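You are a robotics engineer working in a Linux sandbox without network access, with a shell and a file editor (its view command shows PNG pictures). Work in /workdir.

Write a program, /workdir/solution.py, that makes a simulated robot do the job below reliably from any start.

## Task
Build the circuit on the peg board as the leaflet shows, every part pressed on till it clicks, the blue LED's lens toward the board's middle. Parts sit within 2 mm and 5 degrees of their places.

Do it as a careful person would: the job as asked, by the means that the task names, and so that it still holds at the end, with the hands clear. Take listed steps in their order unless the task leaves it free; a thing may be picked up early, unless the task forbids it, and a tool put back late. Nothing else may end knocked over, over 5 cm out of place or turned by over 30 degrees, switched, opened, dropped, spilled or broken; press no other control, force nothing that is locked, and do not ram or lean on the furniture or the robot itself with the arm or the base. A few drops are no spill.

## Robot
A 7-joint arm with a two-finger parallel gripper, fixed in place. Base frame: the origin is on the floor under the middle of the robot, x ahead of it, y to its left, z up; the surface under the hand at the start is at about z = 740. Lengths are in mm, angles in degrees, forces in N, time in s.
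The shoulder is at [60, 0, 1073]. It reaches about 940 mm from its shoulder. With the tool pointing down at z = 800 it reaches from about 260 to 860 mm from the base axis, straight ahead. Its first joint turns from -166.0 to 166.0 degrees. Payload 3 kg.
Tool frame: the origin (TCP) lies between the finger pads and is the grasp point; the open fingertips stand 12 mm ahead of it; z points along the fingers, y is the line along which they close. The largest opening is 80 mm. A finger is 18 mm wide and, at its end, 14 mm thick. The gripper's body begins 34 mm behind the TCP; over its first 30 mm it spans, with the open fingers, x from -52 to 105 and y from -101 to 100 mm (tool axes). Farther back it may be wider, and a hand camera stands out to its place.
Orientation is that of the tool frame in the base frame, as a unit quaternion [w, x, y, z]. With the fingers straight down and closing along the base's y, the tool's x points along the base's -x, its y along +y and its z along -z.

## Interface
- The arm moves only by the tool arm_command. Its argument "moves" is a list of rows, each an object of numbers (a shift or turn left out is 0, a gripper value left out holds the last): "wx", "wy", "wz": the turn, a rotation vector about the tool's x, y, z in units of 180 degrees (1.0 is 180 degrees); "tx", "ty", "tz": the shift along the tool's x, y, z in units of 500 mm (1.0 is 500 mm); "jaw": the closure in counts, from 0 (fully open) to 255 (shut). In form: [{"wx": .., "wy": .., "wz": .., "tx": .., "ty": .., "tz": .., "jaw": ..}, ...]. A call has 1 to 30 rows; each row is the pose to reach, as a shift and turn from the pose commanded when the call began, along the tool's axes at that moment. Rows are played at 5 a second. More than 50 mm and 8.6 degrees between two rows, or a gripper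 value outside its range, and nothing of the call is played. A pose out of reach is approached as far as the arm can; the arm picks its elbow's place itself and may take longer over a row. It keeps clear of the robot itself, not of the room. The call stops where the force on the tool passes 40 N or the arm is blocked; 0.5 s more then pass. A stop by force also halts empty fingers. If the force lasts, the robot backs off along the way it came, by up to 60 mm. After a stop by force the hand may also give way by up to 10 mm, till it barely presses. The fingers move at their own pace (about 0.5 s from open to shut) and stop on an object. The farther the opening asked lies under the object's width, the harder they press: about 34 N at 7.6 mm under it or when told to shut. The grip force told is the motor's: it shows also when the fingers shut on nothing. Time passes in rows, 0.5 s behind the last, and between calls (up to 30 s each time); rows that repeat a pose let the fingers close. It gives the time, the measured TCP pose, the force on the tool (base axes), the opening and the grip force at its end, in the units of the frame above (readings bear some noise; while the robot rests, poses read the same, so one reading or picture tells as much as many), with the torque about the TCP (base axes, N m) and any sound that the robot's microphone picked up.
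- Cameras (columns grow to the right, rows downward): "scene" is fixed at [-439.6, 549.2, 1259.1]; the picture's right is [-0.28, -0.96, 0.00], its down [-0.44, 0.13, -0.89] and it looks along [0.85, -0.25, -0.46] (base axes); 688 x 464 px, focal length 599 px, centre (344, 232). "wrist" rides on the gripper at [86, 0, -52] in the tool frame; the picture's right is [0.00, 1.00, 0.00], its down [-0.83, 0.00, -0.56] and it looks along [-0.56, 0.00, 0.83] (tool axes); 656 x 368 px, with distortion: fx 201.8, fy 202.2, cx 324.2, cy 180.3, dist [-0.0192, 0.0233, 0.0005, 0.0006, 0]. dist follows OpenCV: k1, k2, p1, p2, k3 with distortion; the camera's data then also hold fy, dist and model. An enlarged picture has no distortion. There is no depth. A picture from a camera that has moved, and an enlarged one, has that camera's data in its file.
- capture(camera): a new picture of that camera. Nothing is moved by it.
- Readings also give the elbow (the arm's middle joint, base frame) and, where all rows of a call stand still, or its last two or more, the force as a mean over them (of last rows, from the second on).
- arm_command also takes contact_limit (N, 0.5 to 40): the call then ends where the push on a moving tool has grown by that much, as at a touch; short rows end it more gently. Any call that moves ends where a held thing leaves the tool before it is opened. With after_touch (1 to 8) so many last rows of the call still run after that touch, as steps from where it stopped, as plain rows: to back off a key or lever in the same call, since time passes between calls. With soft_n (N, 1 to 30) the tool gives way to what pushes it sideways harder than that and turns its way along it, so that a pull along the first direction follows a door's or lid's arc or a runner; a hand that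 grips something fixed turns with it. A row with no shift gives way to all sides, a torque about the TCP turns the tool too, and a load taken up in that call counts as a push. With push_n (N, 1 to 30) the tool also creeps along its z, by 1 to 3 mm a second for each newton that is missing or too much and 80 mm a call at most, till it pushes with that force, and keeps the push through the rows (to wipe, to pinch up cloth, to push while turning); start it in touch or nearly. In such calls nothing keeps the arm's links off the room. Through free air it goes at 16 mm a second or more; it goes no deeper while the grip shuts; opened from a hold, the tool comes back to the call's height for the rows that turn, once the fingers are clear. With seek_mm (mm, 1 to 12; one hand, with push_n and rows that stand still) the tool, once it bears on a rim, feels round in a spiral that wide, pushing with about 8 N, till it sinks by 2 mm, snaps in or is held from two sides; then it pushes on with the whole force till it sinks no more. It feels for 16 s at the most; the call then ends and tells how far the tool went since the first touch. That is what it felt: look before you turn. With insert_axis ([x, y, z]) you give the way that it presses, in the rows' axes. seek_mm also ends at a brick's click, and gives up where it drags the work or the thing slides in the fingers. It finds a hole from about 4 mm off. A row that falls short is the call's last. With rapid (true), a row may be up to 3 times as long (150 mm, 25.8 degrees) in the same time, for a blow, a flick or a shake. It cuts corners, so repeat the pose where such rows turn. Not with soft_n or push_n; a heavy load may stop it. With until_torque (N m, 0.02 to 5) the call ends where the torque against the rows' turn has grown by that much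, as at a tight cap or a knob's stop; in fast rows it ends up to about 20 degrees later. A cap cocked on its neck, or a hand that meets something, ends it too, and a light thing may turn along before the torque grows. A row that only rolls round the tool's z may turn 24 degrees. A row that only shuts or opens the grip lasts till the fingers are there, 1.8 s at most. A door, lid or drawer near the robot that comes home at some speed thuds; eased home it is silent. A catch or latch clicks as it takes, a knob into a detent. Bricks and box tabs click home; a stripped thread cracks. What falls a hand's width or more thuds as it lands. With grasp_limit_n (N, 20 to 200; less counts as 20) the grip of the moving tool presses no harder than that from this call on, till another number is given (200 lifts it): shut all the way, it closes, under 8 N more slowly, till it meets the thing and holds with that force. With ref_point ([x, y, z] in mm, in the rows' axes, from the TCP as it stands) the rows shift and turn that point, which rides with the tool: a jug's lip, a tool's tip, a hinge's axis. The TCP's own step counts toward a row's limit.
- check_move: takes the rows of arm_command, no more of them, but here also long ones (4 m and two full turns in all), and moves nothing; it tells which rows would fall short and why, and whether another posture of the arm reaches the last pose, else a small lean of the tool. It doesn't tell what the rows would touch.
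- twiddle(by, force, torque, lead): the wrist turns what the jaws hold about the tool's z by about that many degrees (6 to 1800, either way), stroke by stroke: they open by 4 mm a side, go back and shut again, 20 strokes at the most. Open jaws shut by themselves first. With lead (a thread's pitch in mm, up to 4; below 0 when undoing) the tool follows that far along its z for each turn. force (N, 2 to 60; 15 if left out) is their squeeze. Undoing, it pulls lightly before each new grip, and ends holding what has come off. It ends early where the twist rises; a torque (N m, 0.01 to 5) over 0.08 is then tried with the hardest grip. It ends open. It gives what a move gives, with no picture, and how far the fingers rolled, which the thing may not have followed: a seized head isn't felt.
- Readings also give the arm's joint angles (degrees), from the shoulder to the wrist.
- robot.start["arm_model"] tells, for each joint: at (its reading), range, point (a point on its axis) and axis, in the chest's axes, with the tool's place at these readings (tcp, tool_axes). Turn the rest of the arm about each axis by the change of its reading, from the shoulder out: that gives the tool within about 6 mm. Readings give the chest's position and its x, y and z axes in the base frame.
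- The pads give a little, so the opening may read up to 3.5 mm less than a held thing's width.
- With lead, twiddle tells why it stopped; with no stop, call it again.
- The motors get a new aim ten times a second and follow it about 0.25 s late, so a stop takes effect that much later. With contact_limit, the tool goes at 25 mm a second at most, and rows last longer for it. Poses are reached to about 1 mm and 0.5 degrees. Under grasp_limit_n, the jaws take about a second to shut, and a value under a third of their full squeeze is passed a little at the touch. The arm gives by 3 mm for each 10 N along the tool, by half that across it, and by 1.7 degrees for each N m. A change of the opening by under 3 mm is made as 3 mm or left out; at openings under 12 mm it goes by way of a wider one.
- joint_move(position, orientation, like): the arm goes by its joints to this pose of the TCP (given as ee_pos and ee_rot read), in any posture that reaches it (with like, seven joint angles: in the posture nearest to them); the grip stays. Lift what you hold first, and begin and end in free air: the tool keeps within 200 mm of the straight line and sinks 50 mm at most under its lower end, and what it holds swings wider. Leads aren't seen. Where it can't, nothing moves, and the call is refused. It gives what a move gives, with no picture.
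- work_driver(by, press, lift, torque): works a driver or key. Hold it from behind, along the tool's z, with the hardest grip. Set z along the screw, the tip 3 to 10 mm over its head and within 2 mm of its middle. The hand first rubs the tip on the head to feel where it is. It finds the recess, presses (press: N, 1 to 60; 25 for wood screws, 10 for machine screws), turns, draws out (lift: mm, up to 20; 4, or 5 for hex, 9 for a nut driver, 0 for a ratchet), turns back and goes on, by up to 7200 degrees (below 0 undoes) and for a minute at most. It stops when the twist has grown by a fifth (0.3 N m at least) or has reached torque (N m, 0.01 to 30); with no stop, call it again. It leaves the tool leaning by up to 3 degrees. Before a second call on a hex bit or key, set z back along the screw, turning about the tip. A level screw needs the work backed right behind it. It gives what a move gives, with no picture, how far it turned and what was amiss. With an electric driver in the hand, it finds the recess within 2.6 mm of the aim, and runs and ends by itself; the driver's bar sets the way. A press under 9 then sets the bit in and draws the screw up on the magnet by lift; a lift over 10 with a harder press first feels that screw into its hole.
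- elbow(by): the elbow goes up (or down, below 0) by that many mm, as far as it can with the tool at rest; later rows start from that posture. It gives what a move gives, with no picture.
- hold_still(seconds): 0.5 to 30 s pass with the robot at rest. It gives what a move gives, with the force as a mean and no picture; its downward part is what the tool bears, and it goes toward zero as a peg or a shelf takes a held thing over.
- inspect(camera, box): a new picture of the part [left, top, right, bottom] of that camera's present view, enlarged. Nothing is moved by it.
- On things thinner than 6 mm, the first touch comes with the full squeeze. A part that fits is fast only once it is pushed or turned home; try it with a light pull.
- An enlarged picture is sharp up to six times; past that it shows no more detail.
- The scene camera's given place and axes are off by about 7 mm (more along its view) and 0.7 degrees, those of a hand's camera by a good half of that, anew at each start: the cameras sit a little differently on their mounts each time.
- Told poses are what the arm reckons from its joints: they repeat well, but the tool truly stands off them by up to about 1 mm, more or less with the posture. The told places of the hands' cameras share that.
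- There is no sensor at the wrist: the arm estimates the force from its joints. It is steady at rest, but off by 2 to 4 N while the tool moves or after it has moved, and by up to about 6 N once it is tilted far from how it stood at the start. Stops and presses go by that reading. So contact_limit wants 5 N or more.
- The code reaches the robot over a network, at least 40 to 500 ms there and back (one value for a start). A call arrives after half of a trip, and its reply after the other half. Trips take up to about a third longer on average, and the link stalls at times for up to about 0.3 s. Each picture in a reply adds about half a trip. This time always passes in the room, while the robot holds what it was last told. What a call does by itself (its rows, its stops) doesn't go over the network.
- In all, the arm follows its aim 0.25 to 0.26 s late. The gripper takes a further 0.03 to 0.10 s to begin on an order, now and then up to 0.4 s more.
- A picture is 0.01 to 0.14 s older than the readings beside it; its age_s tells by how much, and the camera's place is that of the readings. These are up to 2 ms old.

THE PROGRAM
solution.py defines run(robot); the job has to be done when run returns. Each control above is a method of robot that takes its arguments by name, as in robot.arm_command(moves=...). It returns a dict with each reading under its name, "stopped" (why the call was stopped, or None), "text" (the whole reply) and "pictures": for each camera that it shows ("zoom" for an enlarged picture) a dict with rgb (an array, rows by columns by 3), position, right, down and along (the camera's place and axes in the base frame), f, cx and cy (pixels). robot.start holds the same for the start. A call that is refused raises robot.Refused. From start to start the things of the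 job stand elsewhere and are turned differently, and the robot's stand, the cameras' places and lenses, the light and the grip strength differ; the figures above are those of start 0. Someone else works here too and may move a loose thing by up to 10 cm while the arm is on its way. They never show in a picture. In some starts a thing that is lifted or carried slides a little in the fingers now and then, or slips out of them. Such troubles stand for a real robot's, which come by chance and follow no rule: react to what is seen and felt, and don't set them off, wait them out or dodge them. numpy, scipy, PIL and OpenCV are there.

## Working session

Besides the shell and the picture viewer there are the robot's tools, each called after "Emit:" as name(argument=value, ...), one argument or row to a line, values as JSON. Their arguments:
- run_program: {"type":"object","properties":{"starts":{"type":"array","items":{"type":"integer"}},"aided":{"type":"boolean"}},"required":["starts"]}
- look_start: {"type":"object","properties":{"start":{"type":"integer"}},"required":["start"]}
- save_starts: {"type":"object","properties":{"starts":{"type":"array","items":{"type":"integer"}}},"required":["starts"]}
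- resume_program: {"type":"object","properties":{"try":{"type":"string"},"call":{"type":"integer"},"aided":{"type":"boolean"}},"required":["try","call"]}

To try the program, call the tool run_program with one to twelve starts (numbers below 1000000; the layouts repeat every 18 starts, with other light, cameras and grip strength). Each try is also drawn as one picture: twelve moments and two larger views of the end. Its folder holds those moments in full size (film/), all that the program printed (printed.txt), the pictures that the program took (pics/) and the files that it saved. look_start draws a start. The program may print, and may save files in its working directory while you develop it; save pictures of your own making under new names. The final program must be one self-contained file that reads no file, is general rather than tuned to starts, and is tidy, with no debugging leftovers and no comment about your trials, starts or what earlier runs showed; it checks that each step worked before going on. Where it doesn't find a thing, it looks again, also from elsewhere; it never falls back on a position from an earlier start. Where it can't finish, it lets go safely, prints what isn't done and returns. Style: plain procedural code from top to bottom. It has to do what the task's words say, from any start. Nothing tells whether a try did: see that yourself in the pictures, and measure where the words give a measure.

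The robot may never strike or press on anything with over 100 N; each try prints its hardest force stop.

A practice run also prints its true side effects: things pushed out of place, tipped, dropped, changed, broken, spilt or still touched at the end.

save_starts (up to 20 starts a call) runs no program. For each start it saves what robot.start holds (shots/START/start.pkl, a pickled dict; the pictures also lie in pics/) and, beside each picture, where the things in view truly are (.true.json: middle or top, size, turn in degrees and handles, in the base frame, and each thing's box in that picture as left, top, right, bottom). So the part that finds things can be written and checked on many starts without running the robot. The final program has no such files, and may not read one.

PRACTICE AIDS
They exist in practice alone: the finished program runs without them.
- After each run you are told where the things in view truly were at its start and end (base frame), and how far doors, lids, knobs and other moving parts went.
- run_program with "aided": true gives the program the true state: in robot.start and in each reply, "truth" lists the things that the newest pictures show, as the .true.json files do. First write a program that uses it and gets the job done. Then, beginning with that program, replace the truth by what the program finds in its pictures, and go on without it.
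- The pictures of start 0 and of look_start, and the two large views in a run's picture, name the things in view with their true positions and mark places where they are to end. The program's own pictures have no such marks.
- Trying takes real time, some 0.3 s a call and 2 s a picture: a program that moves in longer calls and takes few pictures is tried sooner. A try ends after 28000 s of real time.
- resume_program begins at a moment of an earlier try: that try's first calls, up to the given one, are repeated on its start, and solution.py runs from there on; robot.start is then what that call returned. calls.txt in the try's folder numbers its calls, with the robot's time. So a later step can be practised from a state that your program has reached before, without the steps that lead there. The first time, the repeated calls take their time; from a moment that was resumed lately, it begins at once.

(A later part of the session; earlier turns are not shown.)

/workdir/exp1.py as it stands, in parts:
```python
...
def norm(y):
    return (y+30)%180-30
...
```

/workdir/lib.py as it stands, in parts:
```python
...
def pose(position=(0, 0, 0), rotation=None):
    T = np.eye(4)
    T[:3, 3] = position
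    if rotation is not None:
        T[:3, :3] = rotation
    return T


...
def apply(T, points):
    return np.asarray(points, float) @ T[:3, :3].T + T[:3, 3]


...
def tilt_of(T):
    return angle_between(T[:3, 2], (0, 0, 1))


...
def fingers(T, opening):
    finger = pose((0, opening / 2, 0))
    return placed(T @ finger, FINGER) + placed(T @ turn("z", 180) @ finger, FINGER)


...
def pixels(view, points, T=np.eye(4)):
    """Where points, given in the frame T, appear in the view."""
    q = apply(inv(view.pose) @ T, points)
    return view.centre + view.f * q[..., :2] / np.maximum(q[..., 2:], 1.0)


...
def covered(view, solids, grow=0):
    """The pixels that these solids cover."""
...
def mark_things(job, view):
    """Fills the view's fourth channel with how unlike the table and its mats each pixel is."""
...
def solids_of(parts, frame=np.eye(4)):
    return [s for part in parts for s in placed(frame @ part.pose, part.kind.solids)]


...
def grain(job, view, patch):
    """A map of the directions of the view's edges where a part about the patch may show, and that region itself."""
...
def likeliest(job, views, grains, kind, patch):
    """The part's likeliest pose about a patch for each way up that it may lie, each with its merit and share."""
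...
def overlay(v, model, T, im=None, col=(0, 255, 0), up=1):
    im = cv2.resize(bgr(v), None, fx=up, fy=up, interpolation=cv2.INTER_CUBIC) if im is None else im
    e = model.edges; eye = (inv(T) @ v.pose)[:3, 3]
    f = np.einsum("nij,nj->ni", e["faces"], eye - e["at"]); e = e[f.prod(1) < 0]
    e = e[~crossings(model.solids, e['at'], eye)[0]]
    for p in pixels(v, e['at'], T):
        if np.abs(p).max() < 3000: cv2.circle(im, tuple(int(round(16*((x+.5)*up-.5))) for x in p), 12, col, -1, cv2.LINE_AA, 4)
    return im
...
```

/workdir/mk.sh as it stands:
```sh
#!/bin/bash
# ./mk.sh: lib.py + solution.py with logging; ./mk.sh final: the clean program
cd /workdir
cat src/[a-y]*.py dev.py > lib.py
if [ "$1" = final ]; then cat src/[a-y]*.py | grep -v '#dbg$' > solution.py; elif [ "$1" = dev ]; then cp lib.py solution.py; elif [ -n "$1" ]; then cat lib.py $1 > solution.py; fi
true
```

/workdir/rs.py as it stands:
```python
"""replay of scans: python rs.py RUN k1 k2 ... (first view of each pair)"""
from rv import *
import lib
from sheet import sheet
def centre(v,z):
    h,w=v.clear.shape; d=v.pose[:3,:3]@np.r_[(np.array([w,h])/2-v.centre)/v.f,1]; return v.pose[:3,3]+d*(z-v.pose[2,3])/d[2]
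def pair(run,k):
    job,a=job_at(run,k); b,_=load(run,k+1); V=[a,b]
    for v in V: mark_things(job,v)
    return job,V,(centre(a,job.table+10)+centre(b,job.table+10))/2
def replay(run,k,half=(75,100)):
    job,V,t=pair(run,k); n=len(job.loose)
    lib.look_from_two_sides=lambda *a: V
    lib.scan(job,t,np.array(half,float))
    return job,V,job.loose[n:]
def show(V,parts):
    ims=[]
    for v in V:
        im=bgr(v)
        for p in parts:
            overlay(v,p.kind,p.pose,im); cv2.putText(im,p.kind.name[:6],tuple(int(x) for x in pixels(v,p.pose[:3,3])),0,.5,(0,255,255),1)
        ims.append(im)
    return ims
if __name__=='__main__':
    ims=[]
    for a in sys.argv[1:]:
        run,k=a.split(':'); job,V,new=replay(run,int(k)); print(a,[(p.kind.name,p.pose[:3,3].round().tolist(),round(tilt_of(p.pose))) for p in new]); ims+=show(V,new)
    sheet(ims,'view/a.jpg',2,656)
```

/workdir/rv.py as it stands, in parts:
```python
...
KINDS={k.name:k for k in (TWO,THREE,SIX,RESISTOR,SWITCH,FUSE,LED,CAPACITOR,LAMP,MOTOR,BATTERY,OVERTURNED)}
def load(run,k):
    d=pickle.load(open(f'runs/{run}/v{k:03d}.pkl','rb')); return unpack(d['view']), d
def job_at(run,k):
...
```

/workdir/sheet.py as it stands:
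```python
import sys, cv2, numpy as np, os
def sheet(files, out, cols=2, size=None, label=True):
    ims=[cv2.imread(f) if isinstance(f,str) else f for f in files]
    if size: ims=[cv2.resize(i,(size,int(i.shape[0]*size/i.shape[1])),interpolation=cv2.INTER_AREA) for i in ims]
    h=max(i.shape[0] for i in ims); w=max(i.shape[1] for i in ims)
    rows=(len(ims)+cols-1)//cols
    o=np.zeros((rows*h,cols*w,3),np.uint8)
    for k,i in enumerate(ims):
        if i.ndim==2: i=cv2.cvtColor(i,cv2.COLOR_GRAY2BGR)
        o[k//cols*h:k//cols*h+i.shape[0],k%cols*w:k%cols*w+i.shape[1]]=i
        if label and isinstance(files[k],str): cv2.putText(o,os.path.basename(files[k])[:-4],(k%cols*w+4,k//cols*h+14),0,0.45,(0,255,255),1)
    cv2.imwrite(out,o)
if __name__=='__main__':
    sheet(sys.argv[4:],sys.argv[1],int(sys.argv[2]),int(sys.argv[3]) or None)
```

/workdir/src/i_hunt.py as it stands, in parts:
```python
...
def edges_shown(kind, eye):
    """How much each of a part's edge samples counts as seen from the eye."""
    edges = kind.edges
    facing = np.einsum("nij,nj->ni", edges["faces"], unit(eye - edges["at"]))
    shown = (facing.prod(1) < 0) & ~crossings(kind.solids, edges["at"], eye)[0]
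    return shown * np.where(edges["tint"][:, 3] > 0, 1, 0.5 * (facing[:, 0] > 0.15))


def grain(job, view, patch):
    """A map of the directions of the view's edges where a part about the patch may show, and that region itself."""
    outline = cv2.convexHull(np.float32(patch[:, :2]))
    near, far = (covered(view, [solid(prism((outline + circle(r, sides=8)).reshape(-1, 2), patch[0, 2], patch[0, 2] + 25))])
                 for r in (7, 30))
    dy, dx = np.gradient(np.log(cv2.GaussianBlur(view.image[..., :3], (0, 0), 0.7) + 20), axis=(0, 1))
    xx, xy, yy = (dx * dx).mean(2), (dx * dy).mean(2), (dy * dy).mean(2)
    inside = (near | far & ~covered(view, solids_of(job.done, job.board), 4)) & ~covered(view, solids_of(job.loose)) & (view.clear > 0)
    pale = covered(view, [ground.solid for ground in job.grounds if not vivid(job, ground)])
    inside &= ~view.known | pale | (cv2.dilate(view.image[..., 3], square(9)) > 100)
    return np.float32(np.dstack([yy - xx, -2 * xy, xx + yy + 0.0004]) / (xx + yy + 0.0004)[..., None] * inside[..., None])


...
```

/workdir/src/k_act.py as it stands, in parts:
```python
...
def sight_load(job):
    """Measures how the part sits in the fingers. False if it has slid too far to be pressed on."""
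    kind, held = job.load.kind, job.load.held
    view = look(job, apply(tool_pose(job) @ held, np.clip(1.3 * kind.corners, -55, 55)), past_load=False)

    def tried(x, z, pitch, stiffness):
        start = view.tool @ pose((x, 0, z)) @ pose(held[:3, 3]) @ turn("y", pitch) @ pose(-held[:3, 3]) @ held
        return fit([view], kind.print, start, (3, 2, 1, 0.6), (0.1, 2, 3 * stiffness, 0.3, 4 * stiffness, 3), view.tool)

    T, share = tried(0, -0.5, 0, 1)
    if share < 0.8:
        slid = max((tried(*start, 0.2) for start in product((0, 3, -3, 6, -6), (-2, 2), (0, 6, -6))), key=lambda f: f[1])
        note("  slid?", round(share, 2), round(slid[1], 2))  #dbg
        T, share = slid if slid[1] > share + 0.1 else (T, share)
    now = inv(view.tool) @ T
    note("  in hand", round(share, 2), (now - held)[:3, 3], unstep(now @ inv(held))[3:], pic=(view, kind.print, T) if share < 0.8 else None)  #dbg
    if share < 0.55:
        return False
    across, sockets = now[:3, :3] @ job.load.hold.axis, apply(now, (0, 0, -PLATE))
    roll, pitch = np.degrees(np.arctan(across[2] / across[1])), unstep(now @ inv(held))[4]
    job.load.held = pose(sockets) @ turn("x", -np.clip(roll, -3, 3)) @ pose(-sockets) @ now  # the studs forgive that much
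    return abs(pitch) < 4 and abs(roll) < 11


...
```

```bash
cd /workdir && grep -h "STOWED\|SECTOR" runs/037_start*/log.txt | cut -c1-100 | awk '/STOWED/{print} /SECTOR/{printf "%s ", $0} /96 52 \[/&&!/-96/{print ""}'; cat > t65.py <<'E'
from rs import *
import lib,re,ast,time
lib.dump=lambda *a: None
run=sys.argv[1]; L=open(f'runs/{run}/log.txt').read()
ims=[]
names=sys.argv[2].split(',')
for x,y,ks in re.findall(r'SECTOR (\S+) (\S+) (\[.*\])',L):
    ks=ast.literal_eval(ks)
    if len(ks)<2: print('only',ks); continue
    job,a=job_at(run,ks[0]); V=[a,load(run,ks[1])[0]]
    for v in V: mark_things(job,v)
    patch=apply(job.board,[(int(x)+a,int(y)+b,6) for a in range(-52,53,4) for b in range(-56,57,4)])
    G=[grain(job,v,patch) for v in V]
    for kind in [k for n,k in KINDS.items() if any(n.startswith(m) for m in names)]:
        t=time.time(); P=likeliest(job,V,G,kind,patch); p=max(P,key=lambda p:p.merit)
        print(run,x,y,kind.name,'share',round(p.share,2),'merit',round(p.merit),p.pose[:3,3].round(),round(tilt_of(p.pose)),round(time.time()-t),flush=True)
        if kind.name.startswith(names[0]): ims.append(overlay(V[0],kind,p.pose))
sheet(ims,f'view/{run}.jpg',2,656)
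E
./mk.sh; (python t65.py 037_start52 two,cap > r1.txt; python t65.py 037_start43 two,fuse >> r1.txt) & (python t65.py 037_start53 two,cap,switch > r2.txt;  python t65.py 037_start44 two,cap >> r2.txt); wait; cat r1.txt r2.txt
```

```text
595 STOWED two-stud link R5 [519.5  448.67 753.38]
628 STOWED fuse V6 [476.8  357.9  753.36]
637 SECTOR -96 -52 [96, 97] 641 SECTOR -96 52 [98, 99] 646 SECTOR 0 -52 [100, 101] 650 SECTOR 0 52 [102, 103] 655 SECTOR 96 -52 [104, 105] 659 SECTOR 96 52 [106, 107] 
885 STOWED capacitor V6 [396.87 351.85 752.38]
891 SECTOR -96 -52 [138, 139] 896 SECTOR -96 52 [140, 141] 900 SECTOR 0 -52 [142, 143] 904 SECTOR 0 52 [144, 145] 909 SECTOR 96 -52 [146, 147] 913 SECTOR 96 52 [148, 149] 
636 STOWED two-stud link R5 [456.91 492.9  752.51]
656 SECTOR -96 -52 [97, 98] 660 SECTOR -96 52 [99, 100] 665 SECTOR 0 -52 [101, 102] 669 SECTOR 0 52 [103, 104] 675 SECTOR 96 -52 [105, 106] 680 SECTOR 96 52 [107, 108] 
872 STOWED two-stud link R5 [464.75 459.32 753.06]
897 STOWED capacitor V6 [382.87 517.25 753.22]
903 SECTOR -96 -52 [121, 122] 907 SECTOR -96 52 [123, 124] 912 SECTOR 0 -52 [125, 126] 916 SECTOR 0 52 [127, 128] 922 SECTOR 96 -52 [129, 130] 927 SECTOR 96 52 [131, 132] 
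037_start52 -96 -52 two-stud link share 0.59 merit 38 [342. 489. 757.] 162 2
037_start52 -96 -52 capacitor share 0.46 merit 24 [301. 545. 802.] 132 3
037_start52 -96 52 two-stud link share 0.53 merit 29 [441. 588. 764.] 164 2
037_start52 -96 52 capacitor share 0.49 merit 38 [457. 604. 772.] 112 3
037_start52 0 -52 two-stud link share 0.63 merit 45 [380. 430. 758.] 177 2
037_start52 0 -52 capacitor share 0.47 merit 30 [350. 439. 777.] 81 2
037_start52 0 52 two-stud link share 0.74 merit 64 [456. 497. 769.] 22 2
037_start52 0 52 capacitor share 0.58 merit 40 [510. 538. 764.] 168 2
037_start52 96 -52 two-stud link share 0.65 merit 49 [439. 370. 758.] 177 3
037_start52 96 -52 capacitor share 0.57 merit 58 [415. 370. 773.] 82 2
037_start52 96 52 two-stud link share 0.61 merit 42 [579. 469. 758.] 164 2
037_start52 96 52 capacitor share 0.58 merit 65 [569. 496. 766.] 67 3
037_start43 -96 -52 two-stud link share 0.54 merit 31 [403. 446. 763.] 8 2
037_start43 -96 -52 fuse share 0.43 merit 15 [390. 520. 768.] 127 3
037_start43 -96 52 two-stud link share 0.58 merit 37 [503. 545. 758.] 173 2
037_start43 -96 52 fuse share 0.41 merit 11 [437. 564. 769.] 128 3
037_start43 0 -52 two-stud link share 0.51 merit 25 [443. 387. 766.] 152 2
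037_start43 0 -52 fuse share 0.7 merit 115 [489. 353. 769.] 23 3
037_start43 0 52 two-stud link share 0.74 merit 61 [519. 452. 769.] 18 2
037_start43 0 52 fuse share 0.52 merit 55 [574. 495. 763.] 9 3
037_start43 96 -52 two-stud link share 0.51 merit 25 [582. 344. 758.] 158 2
037_start43 96 -52 fuse share 0.72 merit 121 [489. 353. 769.] 23 3
037_start43 96 52 two-stud link share 0.57 merit 35 [642. 425. 758.] 169 2
037_start43 96 52 fuse share 0.58 merit 40 [630. 434. 758.] 167 3
037_start53 -96 -52 two-stud link share 0.55 merit 33 [483. 575. 765.] 170 3
037_start53 -96 -52 switch share 0.4 merit 11 [563. 554. 784.] 128 3
037_start53 -96 -52 capacitor share 0.48 merit 36 [568. 565. 771.] 113 3
037_start53 -96 52 two-stud link share 0.56 merit 35 [561. 459. 764.] 168 2
037_start53 -96 52 switch share 0.4 merit 11 [586. 529. 780.] 112 4
037_start53 -96 52 capacitor share 0.5 merit 35 [582. 543. 769.] 112 3
037_start53 0 -52 two-stud link share 0.49 merit 23 [444. 482. 765.] 166 3
037_start53 0 -52 switch share 0.69 merit 62 [390. 508. 769.] 161 3
037_start53 0 -52 capacitor share 0.68 merit 92 [390. 507. 772.] 15 3
037_start53 0 52 two-stud link share 0.69 merit 55 [462. 459. 765.] 172 2
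037_start53 0 52 switch share 0.41 merit 23 [499. 397. 761.] 13 4
037_start53 0 52 capacitor share 0.44 merit 20 [501. 395. 773.] 118 3
037_start53 96 -52 two-stud link share 0.52 merit 28 [399. 449. 765.] 169 2
037_start53 96 -52 switch share 0.67 merit 57 [329. 453. 765.] 177 3
037_start53 96 -52 capacitor share 0.68 merit 59 [329. 453. 765.] 174 3
037_start53 96 52 two-stud link share 0.6 merit 39 [368. 394. 769.] 12 2
037_start53 96 52 switch share 0.57 merit 79 [439. 392. 769.] 7 3
037_start53 96 52 capacitor share 0.71 merit 63 [439. 392. 765.] 175 3
037_start44 -96 -52 two-stud link share 0.52 merit 28 [318. 436. 768.] 13 3
037_start44 -96 -52 capacitor share 0.4 merit 12 [300. 505. 768.] 127 3
037_start44 -96 52 two-stud link share 0.51 merit 26 [394. 518. 764.] 176 2
037_start44 -96 52 capacitor share 0.46 merit 24 [330. 540. 767.] 127 2
037_start44 0 -52 two-stud link share 0.5 merit 25 [361. 378. 764.] 166 2
037_start44 0 -52 capacitor share 0.51 merit 46 [389. 389. 775.] 18 2
037_start44 0 52 two-stud link share 0.56 merit 35 [493. 483. 768.] 17 2
037_start44 0 52 capacitor share 0.54 merit 34 [483. 495. 764.] 165 2
037_start44 96 -52 two-stud link share 0.45 merit 17 [421. 324. 764.] 165 2
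037_start44 96 -52 capacitor share 0.53 merit 51 [473. 314. 775.] 6 2
037_start44 96 52 two-stud link share 0.58 merit 37 [557. 429. 757.] 168 2
037_start44 96 52 capacitor share 0.61 merit 46 [506. 436. 764.] 171 2
```

```bash
cd /workdir && python - <<'E'
def sub(f,a,b,n=1):
    s=open(f).read(); assert s.count(a)==n,(f,a,s.count(a)); open(f,'w').write(s.replace(a,b))
sub('src/i_hunt.py','''def grain(job, view, patch):''','''def mounted_edges(job, view):
    """The pixels along the edges of the parts that are on the board."""
    mask = np.zeros(view.clear.shape, np.uint8)
    for place in job.done:
        T = job.board @ place.pose
        cv2.fillConvexPoly(mask, cv2.convexHull(np.int32(pixels(view, place.kind.solids[0].corners, T))), 0)
        edges = place.kind.edges[edges_shown(place.kind, apply(inv(T), view.pose[:3, 3])) > 0]
        strokes = pixels(view, edges["at"][:, None] + edges["along"][:, None] * [[-1.6], [1.6]], T)
        cv2.polylines(mask, np.int32(strokes.round()), False, 1, round(1.6 * view.f / norm((view.pose - T)[:3, 3])))
    return mask > 0


def grain(job, view, patch):''')
sub('src/i_hunt.py','''    inside = (near | far & ~covered(view, solids_of(job.done, job.board), 4)) & ~covered(view, solids_of(job.loose)) & (view.clear > 0)
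''','''    inside = near & ~mounted_edges(job, view) | far & ~covered(view, solids_of(job.done, job.board), 4)
    inside &= ~covered(view, solids_of(job.loose)) & (view.clear > 0)
''')
E
./mk.sh; (python t65.py 037_start52 two,cap > r1.txt; python t65.py 037_start43 two,fuse >> r1.txt) & (python t65.py 037_start53 two,cap,switch > r2.txt;  python t65.py 037_start44 cap,two >> r2.txt); wait; cat r1.txt r2.txt | sort -k1,1 -k4,4 -s | awk '{$1=substr($1,10)} /link/{$5=""} {print}' | awk '{k=$1" "$4; if(k!=p) printf "\n%s:",k; p=k; printf " | %s %s", $6,$8} END{print ""}'; grep cap r2.txt | grep 44
```

```text
43 fuse: | 0.4 10 | 0.47 24 | 0.53 36 | 0.51 33 | 0.63 93 | 0.44 16
43 two-stud: | 0.49 22 | 0.48 20 | 0.43 11 | 0.68 52 | 0.44 13 | 0.39 5
44 capacitor: | 0.4 13 | 0.44 20 | 0.42 19 | 0.37 4 | 0.47 22 | 0.42 16
44 two-stud: | 0.52 27 | 0.5 22 | 0.3 -6 | 0.42 10 | 0.35 0 | 0.36 2
52 capacitor: | 0.44 23 | 0.5 41 | 0.47 30 | 0.45 27 | 0.57 58 | 0.52 47
52 two-stud: | 0.47 19 | 0.48 18 | 0.44 12 | 0.61 42 | 0.48 16 | 0.45 14
53 capacitor: | 0.48 35 | 0.5 35 | 0.51 45 | 0.38 6 | 0.45 22 | 0.42 19
53 switch: | 0.38 6 | 0.37 4 | 0.5 27 | 0.34 -2 | 0.41 13 | 0.39 8
53 two-stud: | 0.46 17 | 0.46 16 | 0.36 1 | 0.68 53 | 0.37 3 | 0.42 9
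037_start44 -96 -52 capacitor share 0.4 merit 13 [309. 399. 766.] 88 3
037_start44 -96 52 capacitor share 0.44 merit 20 [331. 542. 764.] 118 2
037_start44 0 -52 capacitor share 0.42 merit 19 [315. 395. 762.] 81 3
037_start44 0 52 capacitor share 0.37 merit 4 [393. 484. 766.] 125 2
037_start44 96 -52 capacitor share 0.47 merit 22 [412. 306. 758.] 128 2
037_start44 96 52 capacitor share 0.42 merit 16 [551. 370. 777.] 91 2
```

View /workdir/view/037_start44.jpg

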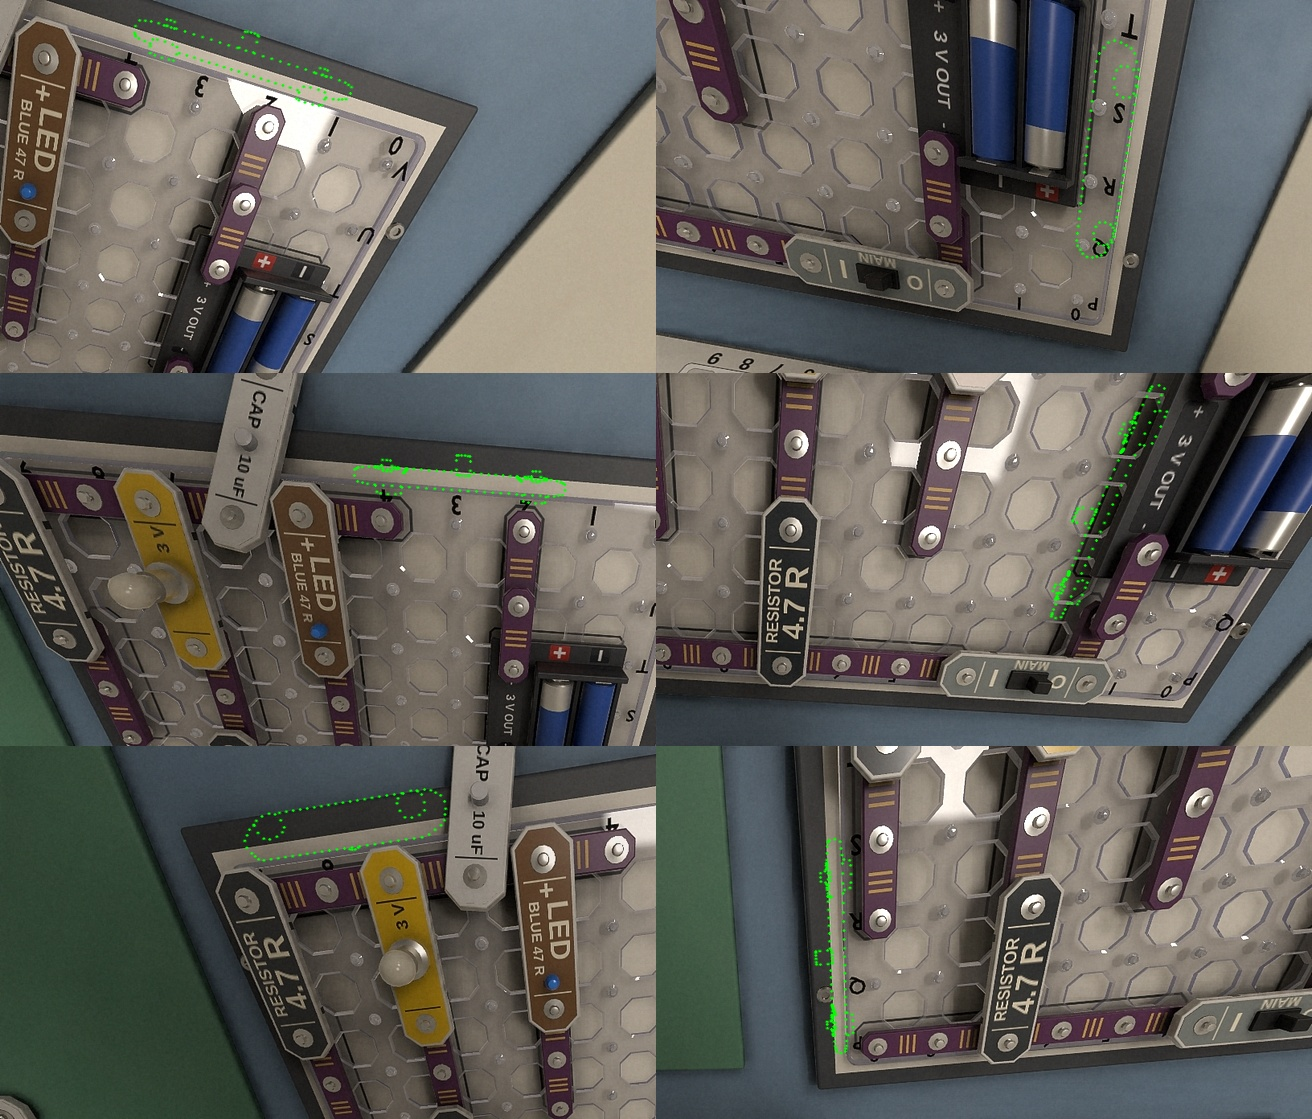

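```bash
cd /workdir && python - <<'E'
def sub(f,a,b,n=1):
    s=open(f).read(); assert s.count(a)==n,(f,a,s.count(a)); open(f,'w').write(s.replace(a,b))
import re
s=open('src/i_hunt.py').read(); a=s.index('def mounted_edges'); b=s.index('def grain'); open('src/i_hunt.py','w').write(s[:a]+s[b:])
sub('src/i_hunt.py','''    inside = near & ~mounted_edges(job, view) | far & ~covered(view, solids_of(job.done, job.board), 4)
''','''    inside = near | far & ~covered(view, solids_of(job.done, job.board), 4)
''')
E
cp src_v035/y_job.py src/y_job.py; ./mk.sh; python - <<'E'
import glob,re,collections
R=collections.defaultdict(list); C=collections.defaultdict(list)
for f in glob.glob('/workdir/runs/03[0-7]_start*/log.txt'):
    kind=None
    for l in open(f):
        m=re.search(r'== direct (\S+)',l)
        if m: kind=m[1]
        m=re.search(r'in hand (\S+)',l)
        if m: R[kind].append(float(m[1]))
        m=re.search(r'check (\S+)',l)
        if m and kind and kind in l: C[kind].append(float(m[1])); kind=None
for k in R: print(k,len(R[k]),sorted(R[k])[:8],'| check',sorted(C[k])[:5])
E
```

```text
battery 24 [0.89, 0.95, 0.95, 0.95, 0.97, 0.97, 0.97, 0.97] | check [0.75, 0.77, 0.81, 0.82, 0.82]
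two-stud 88 [0.8, 0.91, 0.92, 0.93, 0.93, 0.93, 0.93, 0.93] | check [0.75, 0.97, 0.99, 0.99, 0.99]
six-stud 46 [0.95, 0.97, 0.97, 0.97, 0.97, 0.97, 0.97, 0.98] | check [0.93, 0.98, 0.98, 0.99, 0.99]
three-stud 77 [0.77, 0.94, 0.95, 0.95, 0.95, 0.95, 0.95, 0.96] | check [0.6, 0.81, 0.91, 0.93, 0.98]
switch 17 [0.93, 0.93, 0.94, 0.94, 0.95, 0.96, 0.96, 0.96] | check [0.64, 0.7, 0.78, 0.85, 0.9]
fuse 17 [0.92, 0.94, 0.95, 0.96, 0.97, 0.97, 0.97, 0.97] | check [0.64, 0.73, 0.76, 0.76, 0.79]
resistor 52 [0.92, 0.92, 0.92, 0.92, 0.92, 0.93, 0.93, 0.94] | check [0.71, 0.71, 0.72, 0.74, 0.84]
LED 18 [0.94, 0.94, 0.94, 0.94, 0.95, 0.95, 0.96, 0.96] | check [0.9, 0.92, 0.94, 0.94, 0.95]
motor 15 [0.95, 0.95, 0.95, 0.96, 0.96, 0.96, 0.98, 0.98] | check [0.8, 0.86, 0.87, 0.92, 0.92]
lamp 39 [0.84, 0.85, 0.86, 0.87, 0.87, 0.87, 0.87, 0.87] | check [0.72, 0.85, 0.85, 0.87, 0.89]
capacitor 25 [1.0, 1.0, 1.0, 1.0, 1.0, 1.0, 1.0, 1.0] | check [1.0, 1.0, 1.0, 1.0, 1.0]
```

```bash
cd /workdir && python - <<'E'
def sub(f,a,b,n=1):
    s=open(f).read(); assert s.count(a)==n,(f,a,s.count(a)); open(f,'w').write(s.replace(a,b))
sub('src/k_act.py','''    if share < 0.55:
        return False
    across''','''    if share < max(0.55, 0.82 - 0.12 * job.doubt):
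        return False
    across''')
sub('src/k_act.py','''"""Measures how the part sits in the fingers. False if it has slid too far to be pressed on."""''','''"""Measures how the part sits in the fingers. False if it has slid too far to be pressed on, or is partly hidden."""''')
sub('src/k_act.py','''    if share < 0.8:
        slid''','''    if share < 0.82:
        slid''')
E
./mk.sh dev
```

```text
(no output)
```

Emit:
run_program(
  starts=[61,62,69,70,71,65,66,54],
)

```text
start 61: the program ran to its end; ended at 1276 s after 778 calls; force stops 0; side effects: none; picture: runs/038_start61/film.png
truly, at the start (base frame, mm): peg board middle [501.0, 446.0, 750.0], turned -46.0 degrees; battery block middle [279.0, 755.0, 757.0], turned -132.0 degrees; six-stud link middle [270.0, 659.0, 751.0], turned -41.0 degrees; six-stud link middle [241.0, 628.0, 751.0], turned -43.0 degrees; three-stud link middle [216.0, 601.0, 751.0], turned -29.0 degrees; three-stud link middle [254.0, 457.0, 748.0], turned 139.0 degrees; three-stud link middle [144.0, 600.0, 751.0], turned -44.0 degrees; two-stud link middle [255.0, 531.0, 751.0], turned -65.0 degrees; two-stud link middle [169.0, 542.0, 751.0], turned -140.0 degrees; two-stud link middle [326.0, 552.0, 749.0], turned -172.0 degrees; two-stud link middle [360.0, 674.0, 751.0], turned -39.0 degrees; slide switch module middle [745.0, 150.0, 749.0], turned -71.0 degrees; fuse module middle [569.0, 134.0, 749.0], turned -98.0 degrees; resistor module middle [529.0, 184.0, 749.0], turned 56.0 degrees; resistor module middle [672.0, 136.0, 751.0], turned -41.0 degrees; resistor module middle [671.0, 288.0, 751.0], turned -42.0 degrees
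truly, at the end (base frame, mm): peg board middle [501.0, 446.0, 750.0], turned -46.0 degrees; battery block middle [438.0, 511.0, 768.0], turned 45.0 degrees; six-stud link middle [480.0, 347.0, 762.0], turned -46.0 degrees; six-stud link middle [600.0, 465.0, 762.0], turned -46.0 degrees; three-stud link middle [511.0, 436.0, 762.0], turned 44.0 degrees; three-stud link middle [550.0, 396.0, 762.0], turned -136.0 degrees; three-stud link middle [589.0, 356.0, 762.0], turned 44.0 degrees; two-stud link middle [402.0, 447.0, 762.0], turned -136.0 degrees; two-stud link middle [502.0, 545.0, 762.0], turned -136.0 degrees; two-stud link middle [422.0, 467.0, 770.0], turned -136.0 degrees; two-stud link middle [482.0, 525.0, 770.0], turned 44.0 degrees; slide switch module middle [532.0, 535.0, 770.0], turned -46.0 degrees; fuse module middle [411.0, 417.0, 770.0], turned -46.0 degrees; resistor module middle [549.0, 317.0, 770.0], turned 44.0 degrees; resistor module middle [551.0, 475.0, 770.0], turned 44.0 degrees; resistor module middle [590.0, 435.0, 770.0], turned 45.0 degrees
The circuit is built.

start 62: the program ran to its end; ended at 1001 s after 714 calls; force stops 0; side effects: none; picture: runs/038_start62/film.png
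truly, at the start (base frame, mm): peg board middle [419.0, 440.0, 750.0], turned -42.0 degrees; battery block middle [226.0, 791.0, 757.0], turned 9.0 degrees; six-stud link middle [207.0, 680.0, 751.0], turned -45.0 degrees; six-stud link middle [176.0, 651.0, 751.0], turned -48.0 degrees; three-stud link middle [109.0, 661.0, 751.0], turned -50.0 degrees; three-stud link middle [154.0, 593.0, 751.0], turned 39.0 degrees; three-stud link middle [77.0, 632.0, 751.0], turned -49.0 degrees; two-stud link middle [172.0, 527.0, 751.0], turned 147.0 degrees; two-stud link middle [46.0, 602.0, 751.0], turned -51.0 degrees; two-stud link middle [113.0, 528.0, 751.0], turned -51.0 degrees; two-stud link middle [270.0, 690.0, 751.0], turned -143.0 degrees; slide switch module middle [654.0, 155.0, 751.0], turned -33.0 degrees; fuse module middle [561.0, 62.0, 749.0], turned 171.0 degrees; resistor module middle [490.0, 138.0, 749.0], turned 41.0 degrees; resistor module middle [601.0, 132.0, 751.0], turned -43.0 degrees; resistor module middle [604.0, 283.0, 751.0], turned -44.0 degrees
truly, at the end (base frame, mm): peg board middle [418.0, 439.0, 750.0], turned -42.0 degrees; battery block middle [351.0, 500.0, 768.0], turned 48.0 degrees; six-stud link middle [516.0, 464.0, 762.0], turned -42.0 degrees; six-stud link middle [404.0, 340.0, 762.0], turned -42.0 degrees; three-stud link middle [470.0, 393.0, 762.0], turned -132.0 degrees; three-stud link middle [429.0, 430.0, 762.0], turned 48.0 degrees; three-stud link middle [512.0, 355.0, 762.0], turned -132.0 degrees; two-stud link middle [338.0, 455.0, 770.0], turned -132.0 degrees; two-stud link middle [395.0, 518.0, 770.0], turned -132.0 degrees; two-stud link middle [320.0, 434.0, 762.0], turned -132.0 degrees; two-stud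 link middle [413.0, 538.0, 762.0], turned -132.0 degrees; slide switch module middle [444.0, 530.0, 770.0], turned -42.0 degrees; fuse module middle [331.0, 405.0, 770.0], turned 138.0 degrees; resistor module middle [474.0, 313.0, 770.0], turned 48.0 degrees; resistor module middle [508.0, 434.0, 770.0], turned -132.0 degrees; resistor module middle [466.0, 472.0, 770.0], turned -132.0 degrees
The circuit is built.

start 69: the program ran to its end; ended at 1278 s after 764 calls; force stops 0; side effects: none; picture: runs/038_start69/film.png
truly, at the start (base frame, mm): peg board middle [391.0, 438.0, 750.0], turned -144.0 degrees; battery block middle [208.0, 760.0, 757.0], turned -44.0 degrees; six-stud link middle [194.0, 676.0, 751.0], turned -44.0 degrees; six-stud link middle [161.0, 635.0, 751.0], turned 132.0 degrees; three-stud link middle [250.0, 715.0, 751.0], turned 48.0 degrees; three-stud link middle [172.0, 458.0, 745.0], turned 42.0 degrees; three-stud link middle [65.0, 625.0, 751.0], turned -47.0 degrees; two-stud link middle [162.0, 540.0, 751.0], turned 178.0 degrees; two-stud link middle [35.0, 593.0, 751.0], turned -50.0 degrees; two-stud link middle [104.0, 521.0, 751.0], turned -50.0 degrees; two-stud link middle [332.0, 682.0, 751.0], turned 29.0 degrees; slide switch module middle [642.0, 167.0, 751.0], turned -49.0 degrees; fuse module middle [550.0, 68.0, 749.0], turned 22.0 degrees; resistor module middle [483.0, 159.0, 749.0], turned 90.0 degrees; resistor module middle [602.0, 133.0, 751.0], turned -46.0 degrees; resistor module middle [690.0, 334.0, 748.0], turned 138.0 degrees
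truly, at the end (base frame, mm): peg board middle [391.0, 437.0, 750.0], turned -144.0 degrees; battery block middle [464.0, 490.0, 768.0], turned -54.0 degrees; six-stud link middle [297.0, 473.0, 762.0], turned 36.0 degrees; six-stud link middle [395.0, 336.0, 762.0], turned -144.0 degrees; three-stud link middle [334.0, 396.0, 762.0], turned 125.0 degrees; three-stud link middle [289.0, 364.0, 762.0], turned 126.0 degrees; three-stud link middle [380.0, 429.0, 762.0], turned -54.0 degrees; two-stud link middle [472.0, 444.0, 770.0], turned 125.0 degrees; two-stud link middle [489.0, 422.0, 762.0], turned -54.0 degrees; two-stud link middle [407.0, 535.0, 762.0], turned -54.0 degrees; two-stud link middle [423.0, 512.0, 770.0], turned -55.0 degrees; slide switch module middle [474.0, 394.0, 770.0], turned 36.0 degrees; fuse module middle [376.0, 530.0, 770.0], turned 35.0 degrees; resistor module middle [367.0, 351.0, 770.0], turned 126.0 degrees; resistor module middle [413.0, 384.0, 770.0], turned -54.0 degrees; resistor module middle [256.0, 409.0, 770.0], turned 126.0 degrees
The circuit is built.

start 70: the program ran to its end; ended at 984 s after 754 calls; force stops 0; side effects: none; picture: runs/038_start70/film.png
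truly, at the start (base frame, mm): peg board middle [440.0, 489.0, 750.0], turned -46.0 degrees; battery block middle [244.0, 801.0, 757.0], turned -41.0 degrees; six-stud link middle [228.0, 724.0, 751.0], turned -50.0 degrees; six-stud link middle [205.0, 686.0, 751.0], turned -43.0 degrees; three-stud link middle [138.0, 691.0, 751.0], turned -45.0 degrees; three-stud link middle [286.0, 616.0, 751.0], turned -139.0 degrees; three-stud link middle [86.0, 628.0, 751.0], turned 109.0 degrees; two-stud link middle [194.0, 635.0, 751.0], turned 36.0 degrees; two-stud link middle [300.0, 712.0, 751.0], turned 127.0 degrees; two-stud link middle [153.0, 558.0, 751.0], turned -47.0 degrees; two-stud link middle [195.0, 524.0, 751.0], turned -151.0 degrees; slide switch module middle [680.0, 221.0, 751.0], turned -39.0 degrees; fuse module middle [577.0, 125.0, 749.0], turned 123.0 degrees; resistor module middle [494.0, 224.0, 749.0], turned -66.0 degrees; resistor module middle [646.0, 181.0, 751.0], turned -37.0 degrees; resistor module middle [633.0, 331.0, 751.0], turned -38.0 degrees
truly, at the end (base frame, mm): peg board middle [440.0, 490.0, 750.0], turned -46.0 degrees; battery block middle [377.0, 554.0, 768.0], turned 44.0 degrees; six-stud link middle [540.0, 508.0, 762.0], turned -45.0 degrees; six-stud link middle [420.0, 391.0, 762.0], turned -46.0 degrees; three-stud link middle [529.0, 400.0, 762.0], turned 45.0 degrees; three-stud link middle [450.0, 480.0, 762.0], turned -135.0 degrees; three-stud link middle [489.0, 440.0, 762.0], turned 44.0 degrees; two-stud link middle [441.0, 589.0, 762.0], turned 44.0 degrees; two-stud link middle [421.0, 569.0, 770.0], turned 45.0 degrees; two-stud link middle [361.0, 510.0, 770.0], turned -135.0 degrees; two-stud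 link middle [341.0, 491.0, 762.0], turned -135.0 degrees; slide switch module middle [471.0, 578.0, 770.0], turned -46.0 degrees; fuse module middle [351.0, 461.0, 770.0], turned 134.0 degrees; resistor module middle [489.0, 360.0, 770.0], turned -136.0 degrees; resistor module middle [490.0, 519.0, 770.0], turned 44.0 degrees; resistor module middle [529.0, 479.0, 770.0], turned 44.0 degrees
The circuit is built.

start 71: the program ran to its end; ended at 1381 s after 966 calls; force stops 0; side effects: none; picture: runs/038_start71/film.png
truly, at the start (base frame, mm): peg board middle [465.0, 477.0, 750.0], turned -146.0 degrees; battery block middle [272.0, 833.0, 757.0], turned -45.0 degrees; six-stud link middle [256.0, 750.0, 751.0], turned -45.0 degrees; six-stud link middle [224.0, 721.0, 751.0], turned -48.0 degrees; three-stud link middle [157.0, 730.0, 751.0], turned -49.0 degrees; three-stud link middle [417.0, 682.0, 745.0], turned -161.0 degrees; three-stud link middle [126.0, 701.0, 751.0], turned -49.0 degrees; two-stud link middle [194.0, 626.0, 751.0], turned -49.0 degrees; two-stud link middle [98.0, 659.0, 751.0], turned -11.0 degrees; two-stud link middle [271.0, 566.0, 745.0], turned -139.0 degrees; two-stud link middle [328.0, 789.0, 751.0], turned -148.0 degrees; slide switch module middle [726.0, 244.0, 751.0], turned -40.0 degrees; fuse module middle [656.0, 164.0, 751.0], turned -44.0 degrees; resistor module middle [572.0, 214.0, 749.0], turned 65.0 degrees; resistor module middle [691.0, 204.0, 751.0], turned -38.0 degrees; resistor module middle [714.0, 434.0, 749.0], turned 53.0 degrees
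truly, at the end (base frame, mm): peg board middle [464.0, 477.0, 750.0], turned -146.0 degrees; battery block middle [539.0, 528.0, 768.0], turned -56.0 degrees; six-stud link middle [466.0, 376.0, 762.0], turned 34.0 degrees; six-stud link middle [371.0, 515.0, 762.0], turned 34.0 degrees; three-stud link middle [453.0, 469.0, 762.0], turned -56.0 degrees; three-stud link middle [360.0, 406.0, 762.0], turned 125.0 degrees; three-stud link middle [407.0, 438.0, 762.0], turned -55.0 degrees; two-stud link middle [562.0, 459.0, 762.0], turned -56.0 degrees; two-stud link middle [483.0, 574.0, 762.0], turned -56.0 degrees; two-stud link middle [546.0, 482.0, 770.0], turned -56.0 degrees; two-stud link middle [499.0, 551.0, 770.0], turned -56.0 degrees; slide switch module middle [547.0, 432.0, 770.0], turned 34.0 degrees; fuse module middle [452.0, 570.0, 770.0], turned 34.0 degrees; resistor module middle [438.0, 391.0, 770.0], turned 124.0 degrees; resistor module middle [484.0, 423.0, 770.0], turned -56.0 degrees; resistor module middle [329.0, 452.0, 770.0], turned 124.0 degrees
The circuit is built.

start 65: the program ran to its end; ended at 1415 s after 796 calls; force stops 0; side effects: none; picture: runs/038_start65/film.png
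truly, at the start (base frame, mm): peg board middle [358.0, 475.0, 750.0], turned -46.0 degrees; battery block middle [159.0, 796.0, 757.0], turned -81.0 degrees; six-stud link middle [160.0, 696.0, 751.0], turned -40.0 degrees; six-stud link middle [131.0, 665.0, 751.0], turned -42.0 degrees; three-stud link middle [64.0, 668.0, 751.0], turned -44.0 degrees; three-stud link middle [141.0, 598.0, 751.0], turned -46.0 degrees; three-stud link middle [26.0, 613.0, 751.0], turned 110.0 degrees; two-stud link middle [116.0, 556.0, 751.0], turned -78.0 degrees; two-stud link middle [260.0, 648.0, 751.0], turned 73.0 degrees; two-stud link middle [81.0, 536.0, 751.0], turned -46.0 degrees; two-stud link middle [279.0, 710.0, 751.0], turned -72.0 degrees; slide switch module middle [613.0, 199.0, 751.0], turned -52.0 degrees; fuse module middle [527.0, 136.0, 751.0], turned -56.0 degrees; resistor module middle [454.0, 183.0, 748.0], turned 25.0 degrees; resistor module middle [570.0, 167.0, 751.0], turned -50.0 degrees; resistor module middle [591.0, 317.0, 751.0], turned -50.0 degrees
truly, at the end (base frame, mm): peg board middle [358.0, 475.0, 750.0], turned -46.0 degrees; battery block middle [294.0, 539.0, 768.0], turned 44.0 degrees; six-stud link middle [457.0, 493.0, 762.0], turned -46.0 degrees; six-stud link middle [337.0, 376.0, 762.0], turned -45.0 degrees; three-stud link middle [446.0, 385.0, 762.0], turned 45.0 degrees; three-stud link middle [407.0, 425.0, 762.0], turned -135.0 degrees; three-stud link middle [367.0, 465.0, 762.0], turned 45.0 degrees; two-stud link middle [259.0, 476.0, 762.0], turned -135.0 degrees; two-stud link middle [359.0, 574.0, 762.0], turned 45.0 degrees; two-stud link middle [279.0, 495.0, 770.0], turned -136.0 degrees; two-stud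 link middle [339.0, 554.0, 770.0], turned -135.0 degrees; slide switch module middle [388.0, 563.0, 770.0], turned -45.0 degrees; fuse module middle [268.0, 446.0, 770.0], turned -46.0 degrees; resistor module middle [406.0, 346.0, 770.0], turned 44.0 degrees; resistor module middle [447.0, 464.0, 770.0], turned -136.0 degrees; resistor module middle [407.0, 504.0, 770.0], turned -135.0 degrees
The circuit is built.

start 66: the program ran to its end; ended at 1033 s after 767 calls; force stops 0; side effects: none; picture: runs/038_start66/film.png
truly, at the start (base frame, mm): peg board middle [355.0, 455.0, 750.0], turned -133.0 degrees; battery block middle [207.0, 764.0, 757.0], turned -148.0 degrees; six-stud link middle [164.0, 705.0, 751.0], turned -41.0 degrees; six-stud link middle [269.0, 648.0, 749.0], turned 40.0 degrees; three-stud link middle [67.0, 679.0, 751.0], turned -45.0 degrees; three-stud link middle [149.0, 528.0, 750.0], turned -161.0 degrees; three-stud link middle [37.0, 647.0, 751.0], turned -45.0 degrees; two-stud link middle [70.0, 719.0, 751.0], turned 129.0 degrees; two-stud link middle [-9.0, 636.0, 751.0], turned -177.0 degrees; two-stud link middle [81.0, 546.0, 751.0], turned -47.0 degrees; two-stud link middle [125.0, 622.0, 751.0], turned 36.0 degrees; slide switch module middle [580.0, 204.0, 751.0], turned 108.0 degrees; fuse module middle [572.0, 95.0, 751.0], turned 30.0 degrees; resistor module middle [455.0, 194.0, 751.0], turned -37.0 degrees; resistor module middle [399.0, 262.0, 745.0], turned -126.0 degrees; resistor module middle [549.0, 322.0, 751.0], turned -33.0 degrees
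truly, at the end (base frame, mm): peg board middle [354.0, 454.0, 750.0], turned -133.0 degrees; battery block middle [415.0, 521.0, 768.0], turned -43.0 degrees; six-stud link middle [378.0, 356.0, 762.0], turned 47.0 degrees; six-stud link middle [254.0, 470.0, 762.0], turned 47.0 degrees; three-stud link middle [307.0, 403.0, 762.0], turned -43.0 degrees; three-stud link middle [269.0, 361.0, 762.0], turned 137.0 degrees; three-stud link middle [344.0, 444.0, 762.0], turned -42.0 degrees; two-stud link middle [432.0, 477.0, 770.0], turned 137.0 degrees; two-stud link middle [350.0, 553.0, 762.0], turned 137.0 degrees; two-stud link middle [453.0, 458.0, 762.0], turned -43.0 degrees; two-stud link middle [370.0, 534.0, 770.0], turned -43.0 degrees; slide switch module middle [444.0, 428.0, 770.0], turned 47.0 degrees; fuse module middle [320.0, 542.0, 770.0], turned 47.0 degrees; resistor module middle [386.0, 406.0, 770.0], turned -43.0 degrees; resistor module middle [227.0, 399.0, 770.0], turned -42.0 degrees; resistor module middle [348.0, 365.0, 770.0], turned -43.0 degrees
The circuit is built.

start 54: the program ran to its end; ended at 1242 s after 742 calls; force stops 1, the hardest at 40 N; side effects: none; picture: runs/038_start54/film.png
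truly, at the start (base frame, mm): peg board middle [408.0, 313.0, 750.0], turned 54.0 degrees; battery block middle [268.0, 640.0, 757.0], turned -47.0 degrees; six-stud link middle [249.0, 557.0, 751.0], turned -47.0 degrees; six-stud link middle [217.0, 529.0, 751.0], turned -49.0 degrees; three-stud link middle [356.0, 514.0, 751.0], turned -131.0 degrees; three-stud link middle [195.0, 484.0, 751.0], turned 152.0 degrees; three-stud link middle [117.0, 513.0, 751.0], turned -50.0 degrees; two-stud link middle [147.0, 409.0, 751.0], turned -154.0 degrees; two-stud link middle [85.0, 495.0, 751.0], turned 140.0 degrees; two-stud link middle [120.0, 443.0, 751.0], turned 32.0 degrees; two-stud link middle [304.0, 575.0, 751.0], turned -1.0 degrees; slide switch module middle [675.0, 68.0, 751.0], turned -44.0 degrees; fuse module middle [617.0, -61.0, 748.0], turned -13.0 degrees; resistor module middle [565.0, 103.0, 751.0], turned -68.0 degrees; resistor module middle [637.0, 31.0, 751.0], turned -41.0 degrees; resistor module middle [604.0, 198.0, 749.0], turned -46.0 degrees
truly, at the end (base frame, mm): peg board middle [408.0, 312.0, 750.0], turned 54.0 degrees; battery block middle [354.0, 240.0, 768.0], turned 143.0 degrees; six-stud link middle [373.0, 407.0, 762.0], turned -126.0 degrees; six-stud link middle [508.0, 308.0, 762.0], turned -126.0 degrees; three-stud link middle [482.0, 414.0, 762.0], turned 144.0 degrees; three-stud link middle [416.0, 324.0, 762.0], turned 144.0 degrees; three-stud link middle [449.0, 369.0, 762.0], turned -36.0 degrees; two-stud link middle [332.0, 281.0, 770.0], turned 143.0 degrees; two-stud link middle [310.0, 298.0, 762.0], turned 143.0 degrees; two-stud link middle [400.0, 231.0, 770.0], turned -36.0 degrees; two-stud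 link middle [422.0, 214.0, 762.0], turned -36.0 degrees; slide switch module middle [315.0, 328.0, 770.0], turned -126.0 degrees; fuse module middle [450.0, 229.0, 770.0], turned 53.0 degrees; resistor module middle [404.0, 402.0, 770.0], turned -36.0 degrees; resistor module middle [371.0, 357.0, 770.0], turned -37.0 degrees; resistor module middle [527.0, 381.0, 770.0], turned -36.0 degrees
The circuit is built.
```

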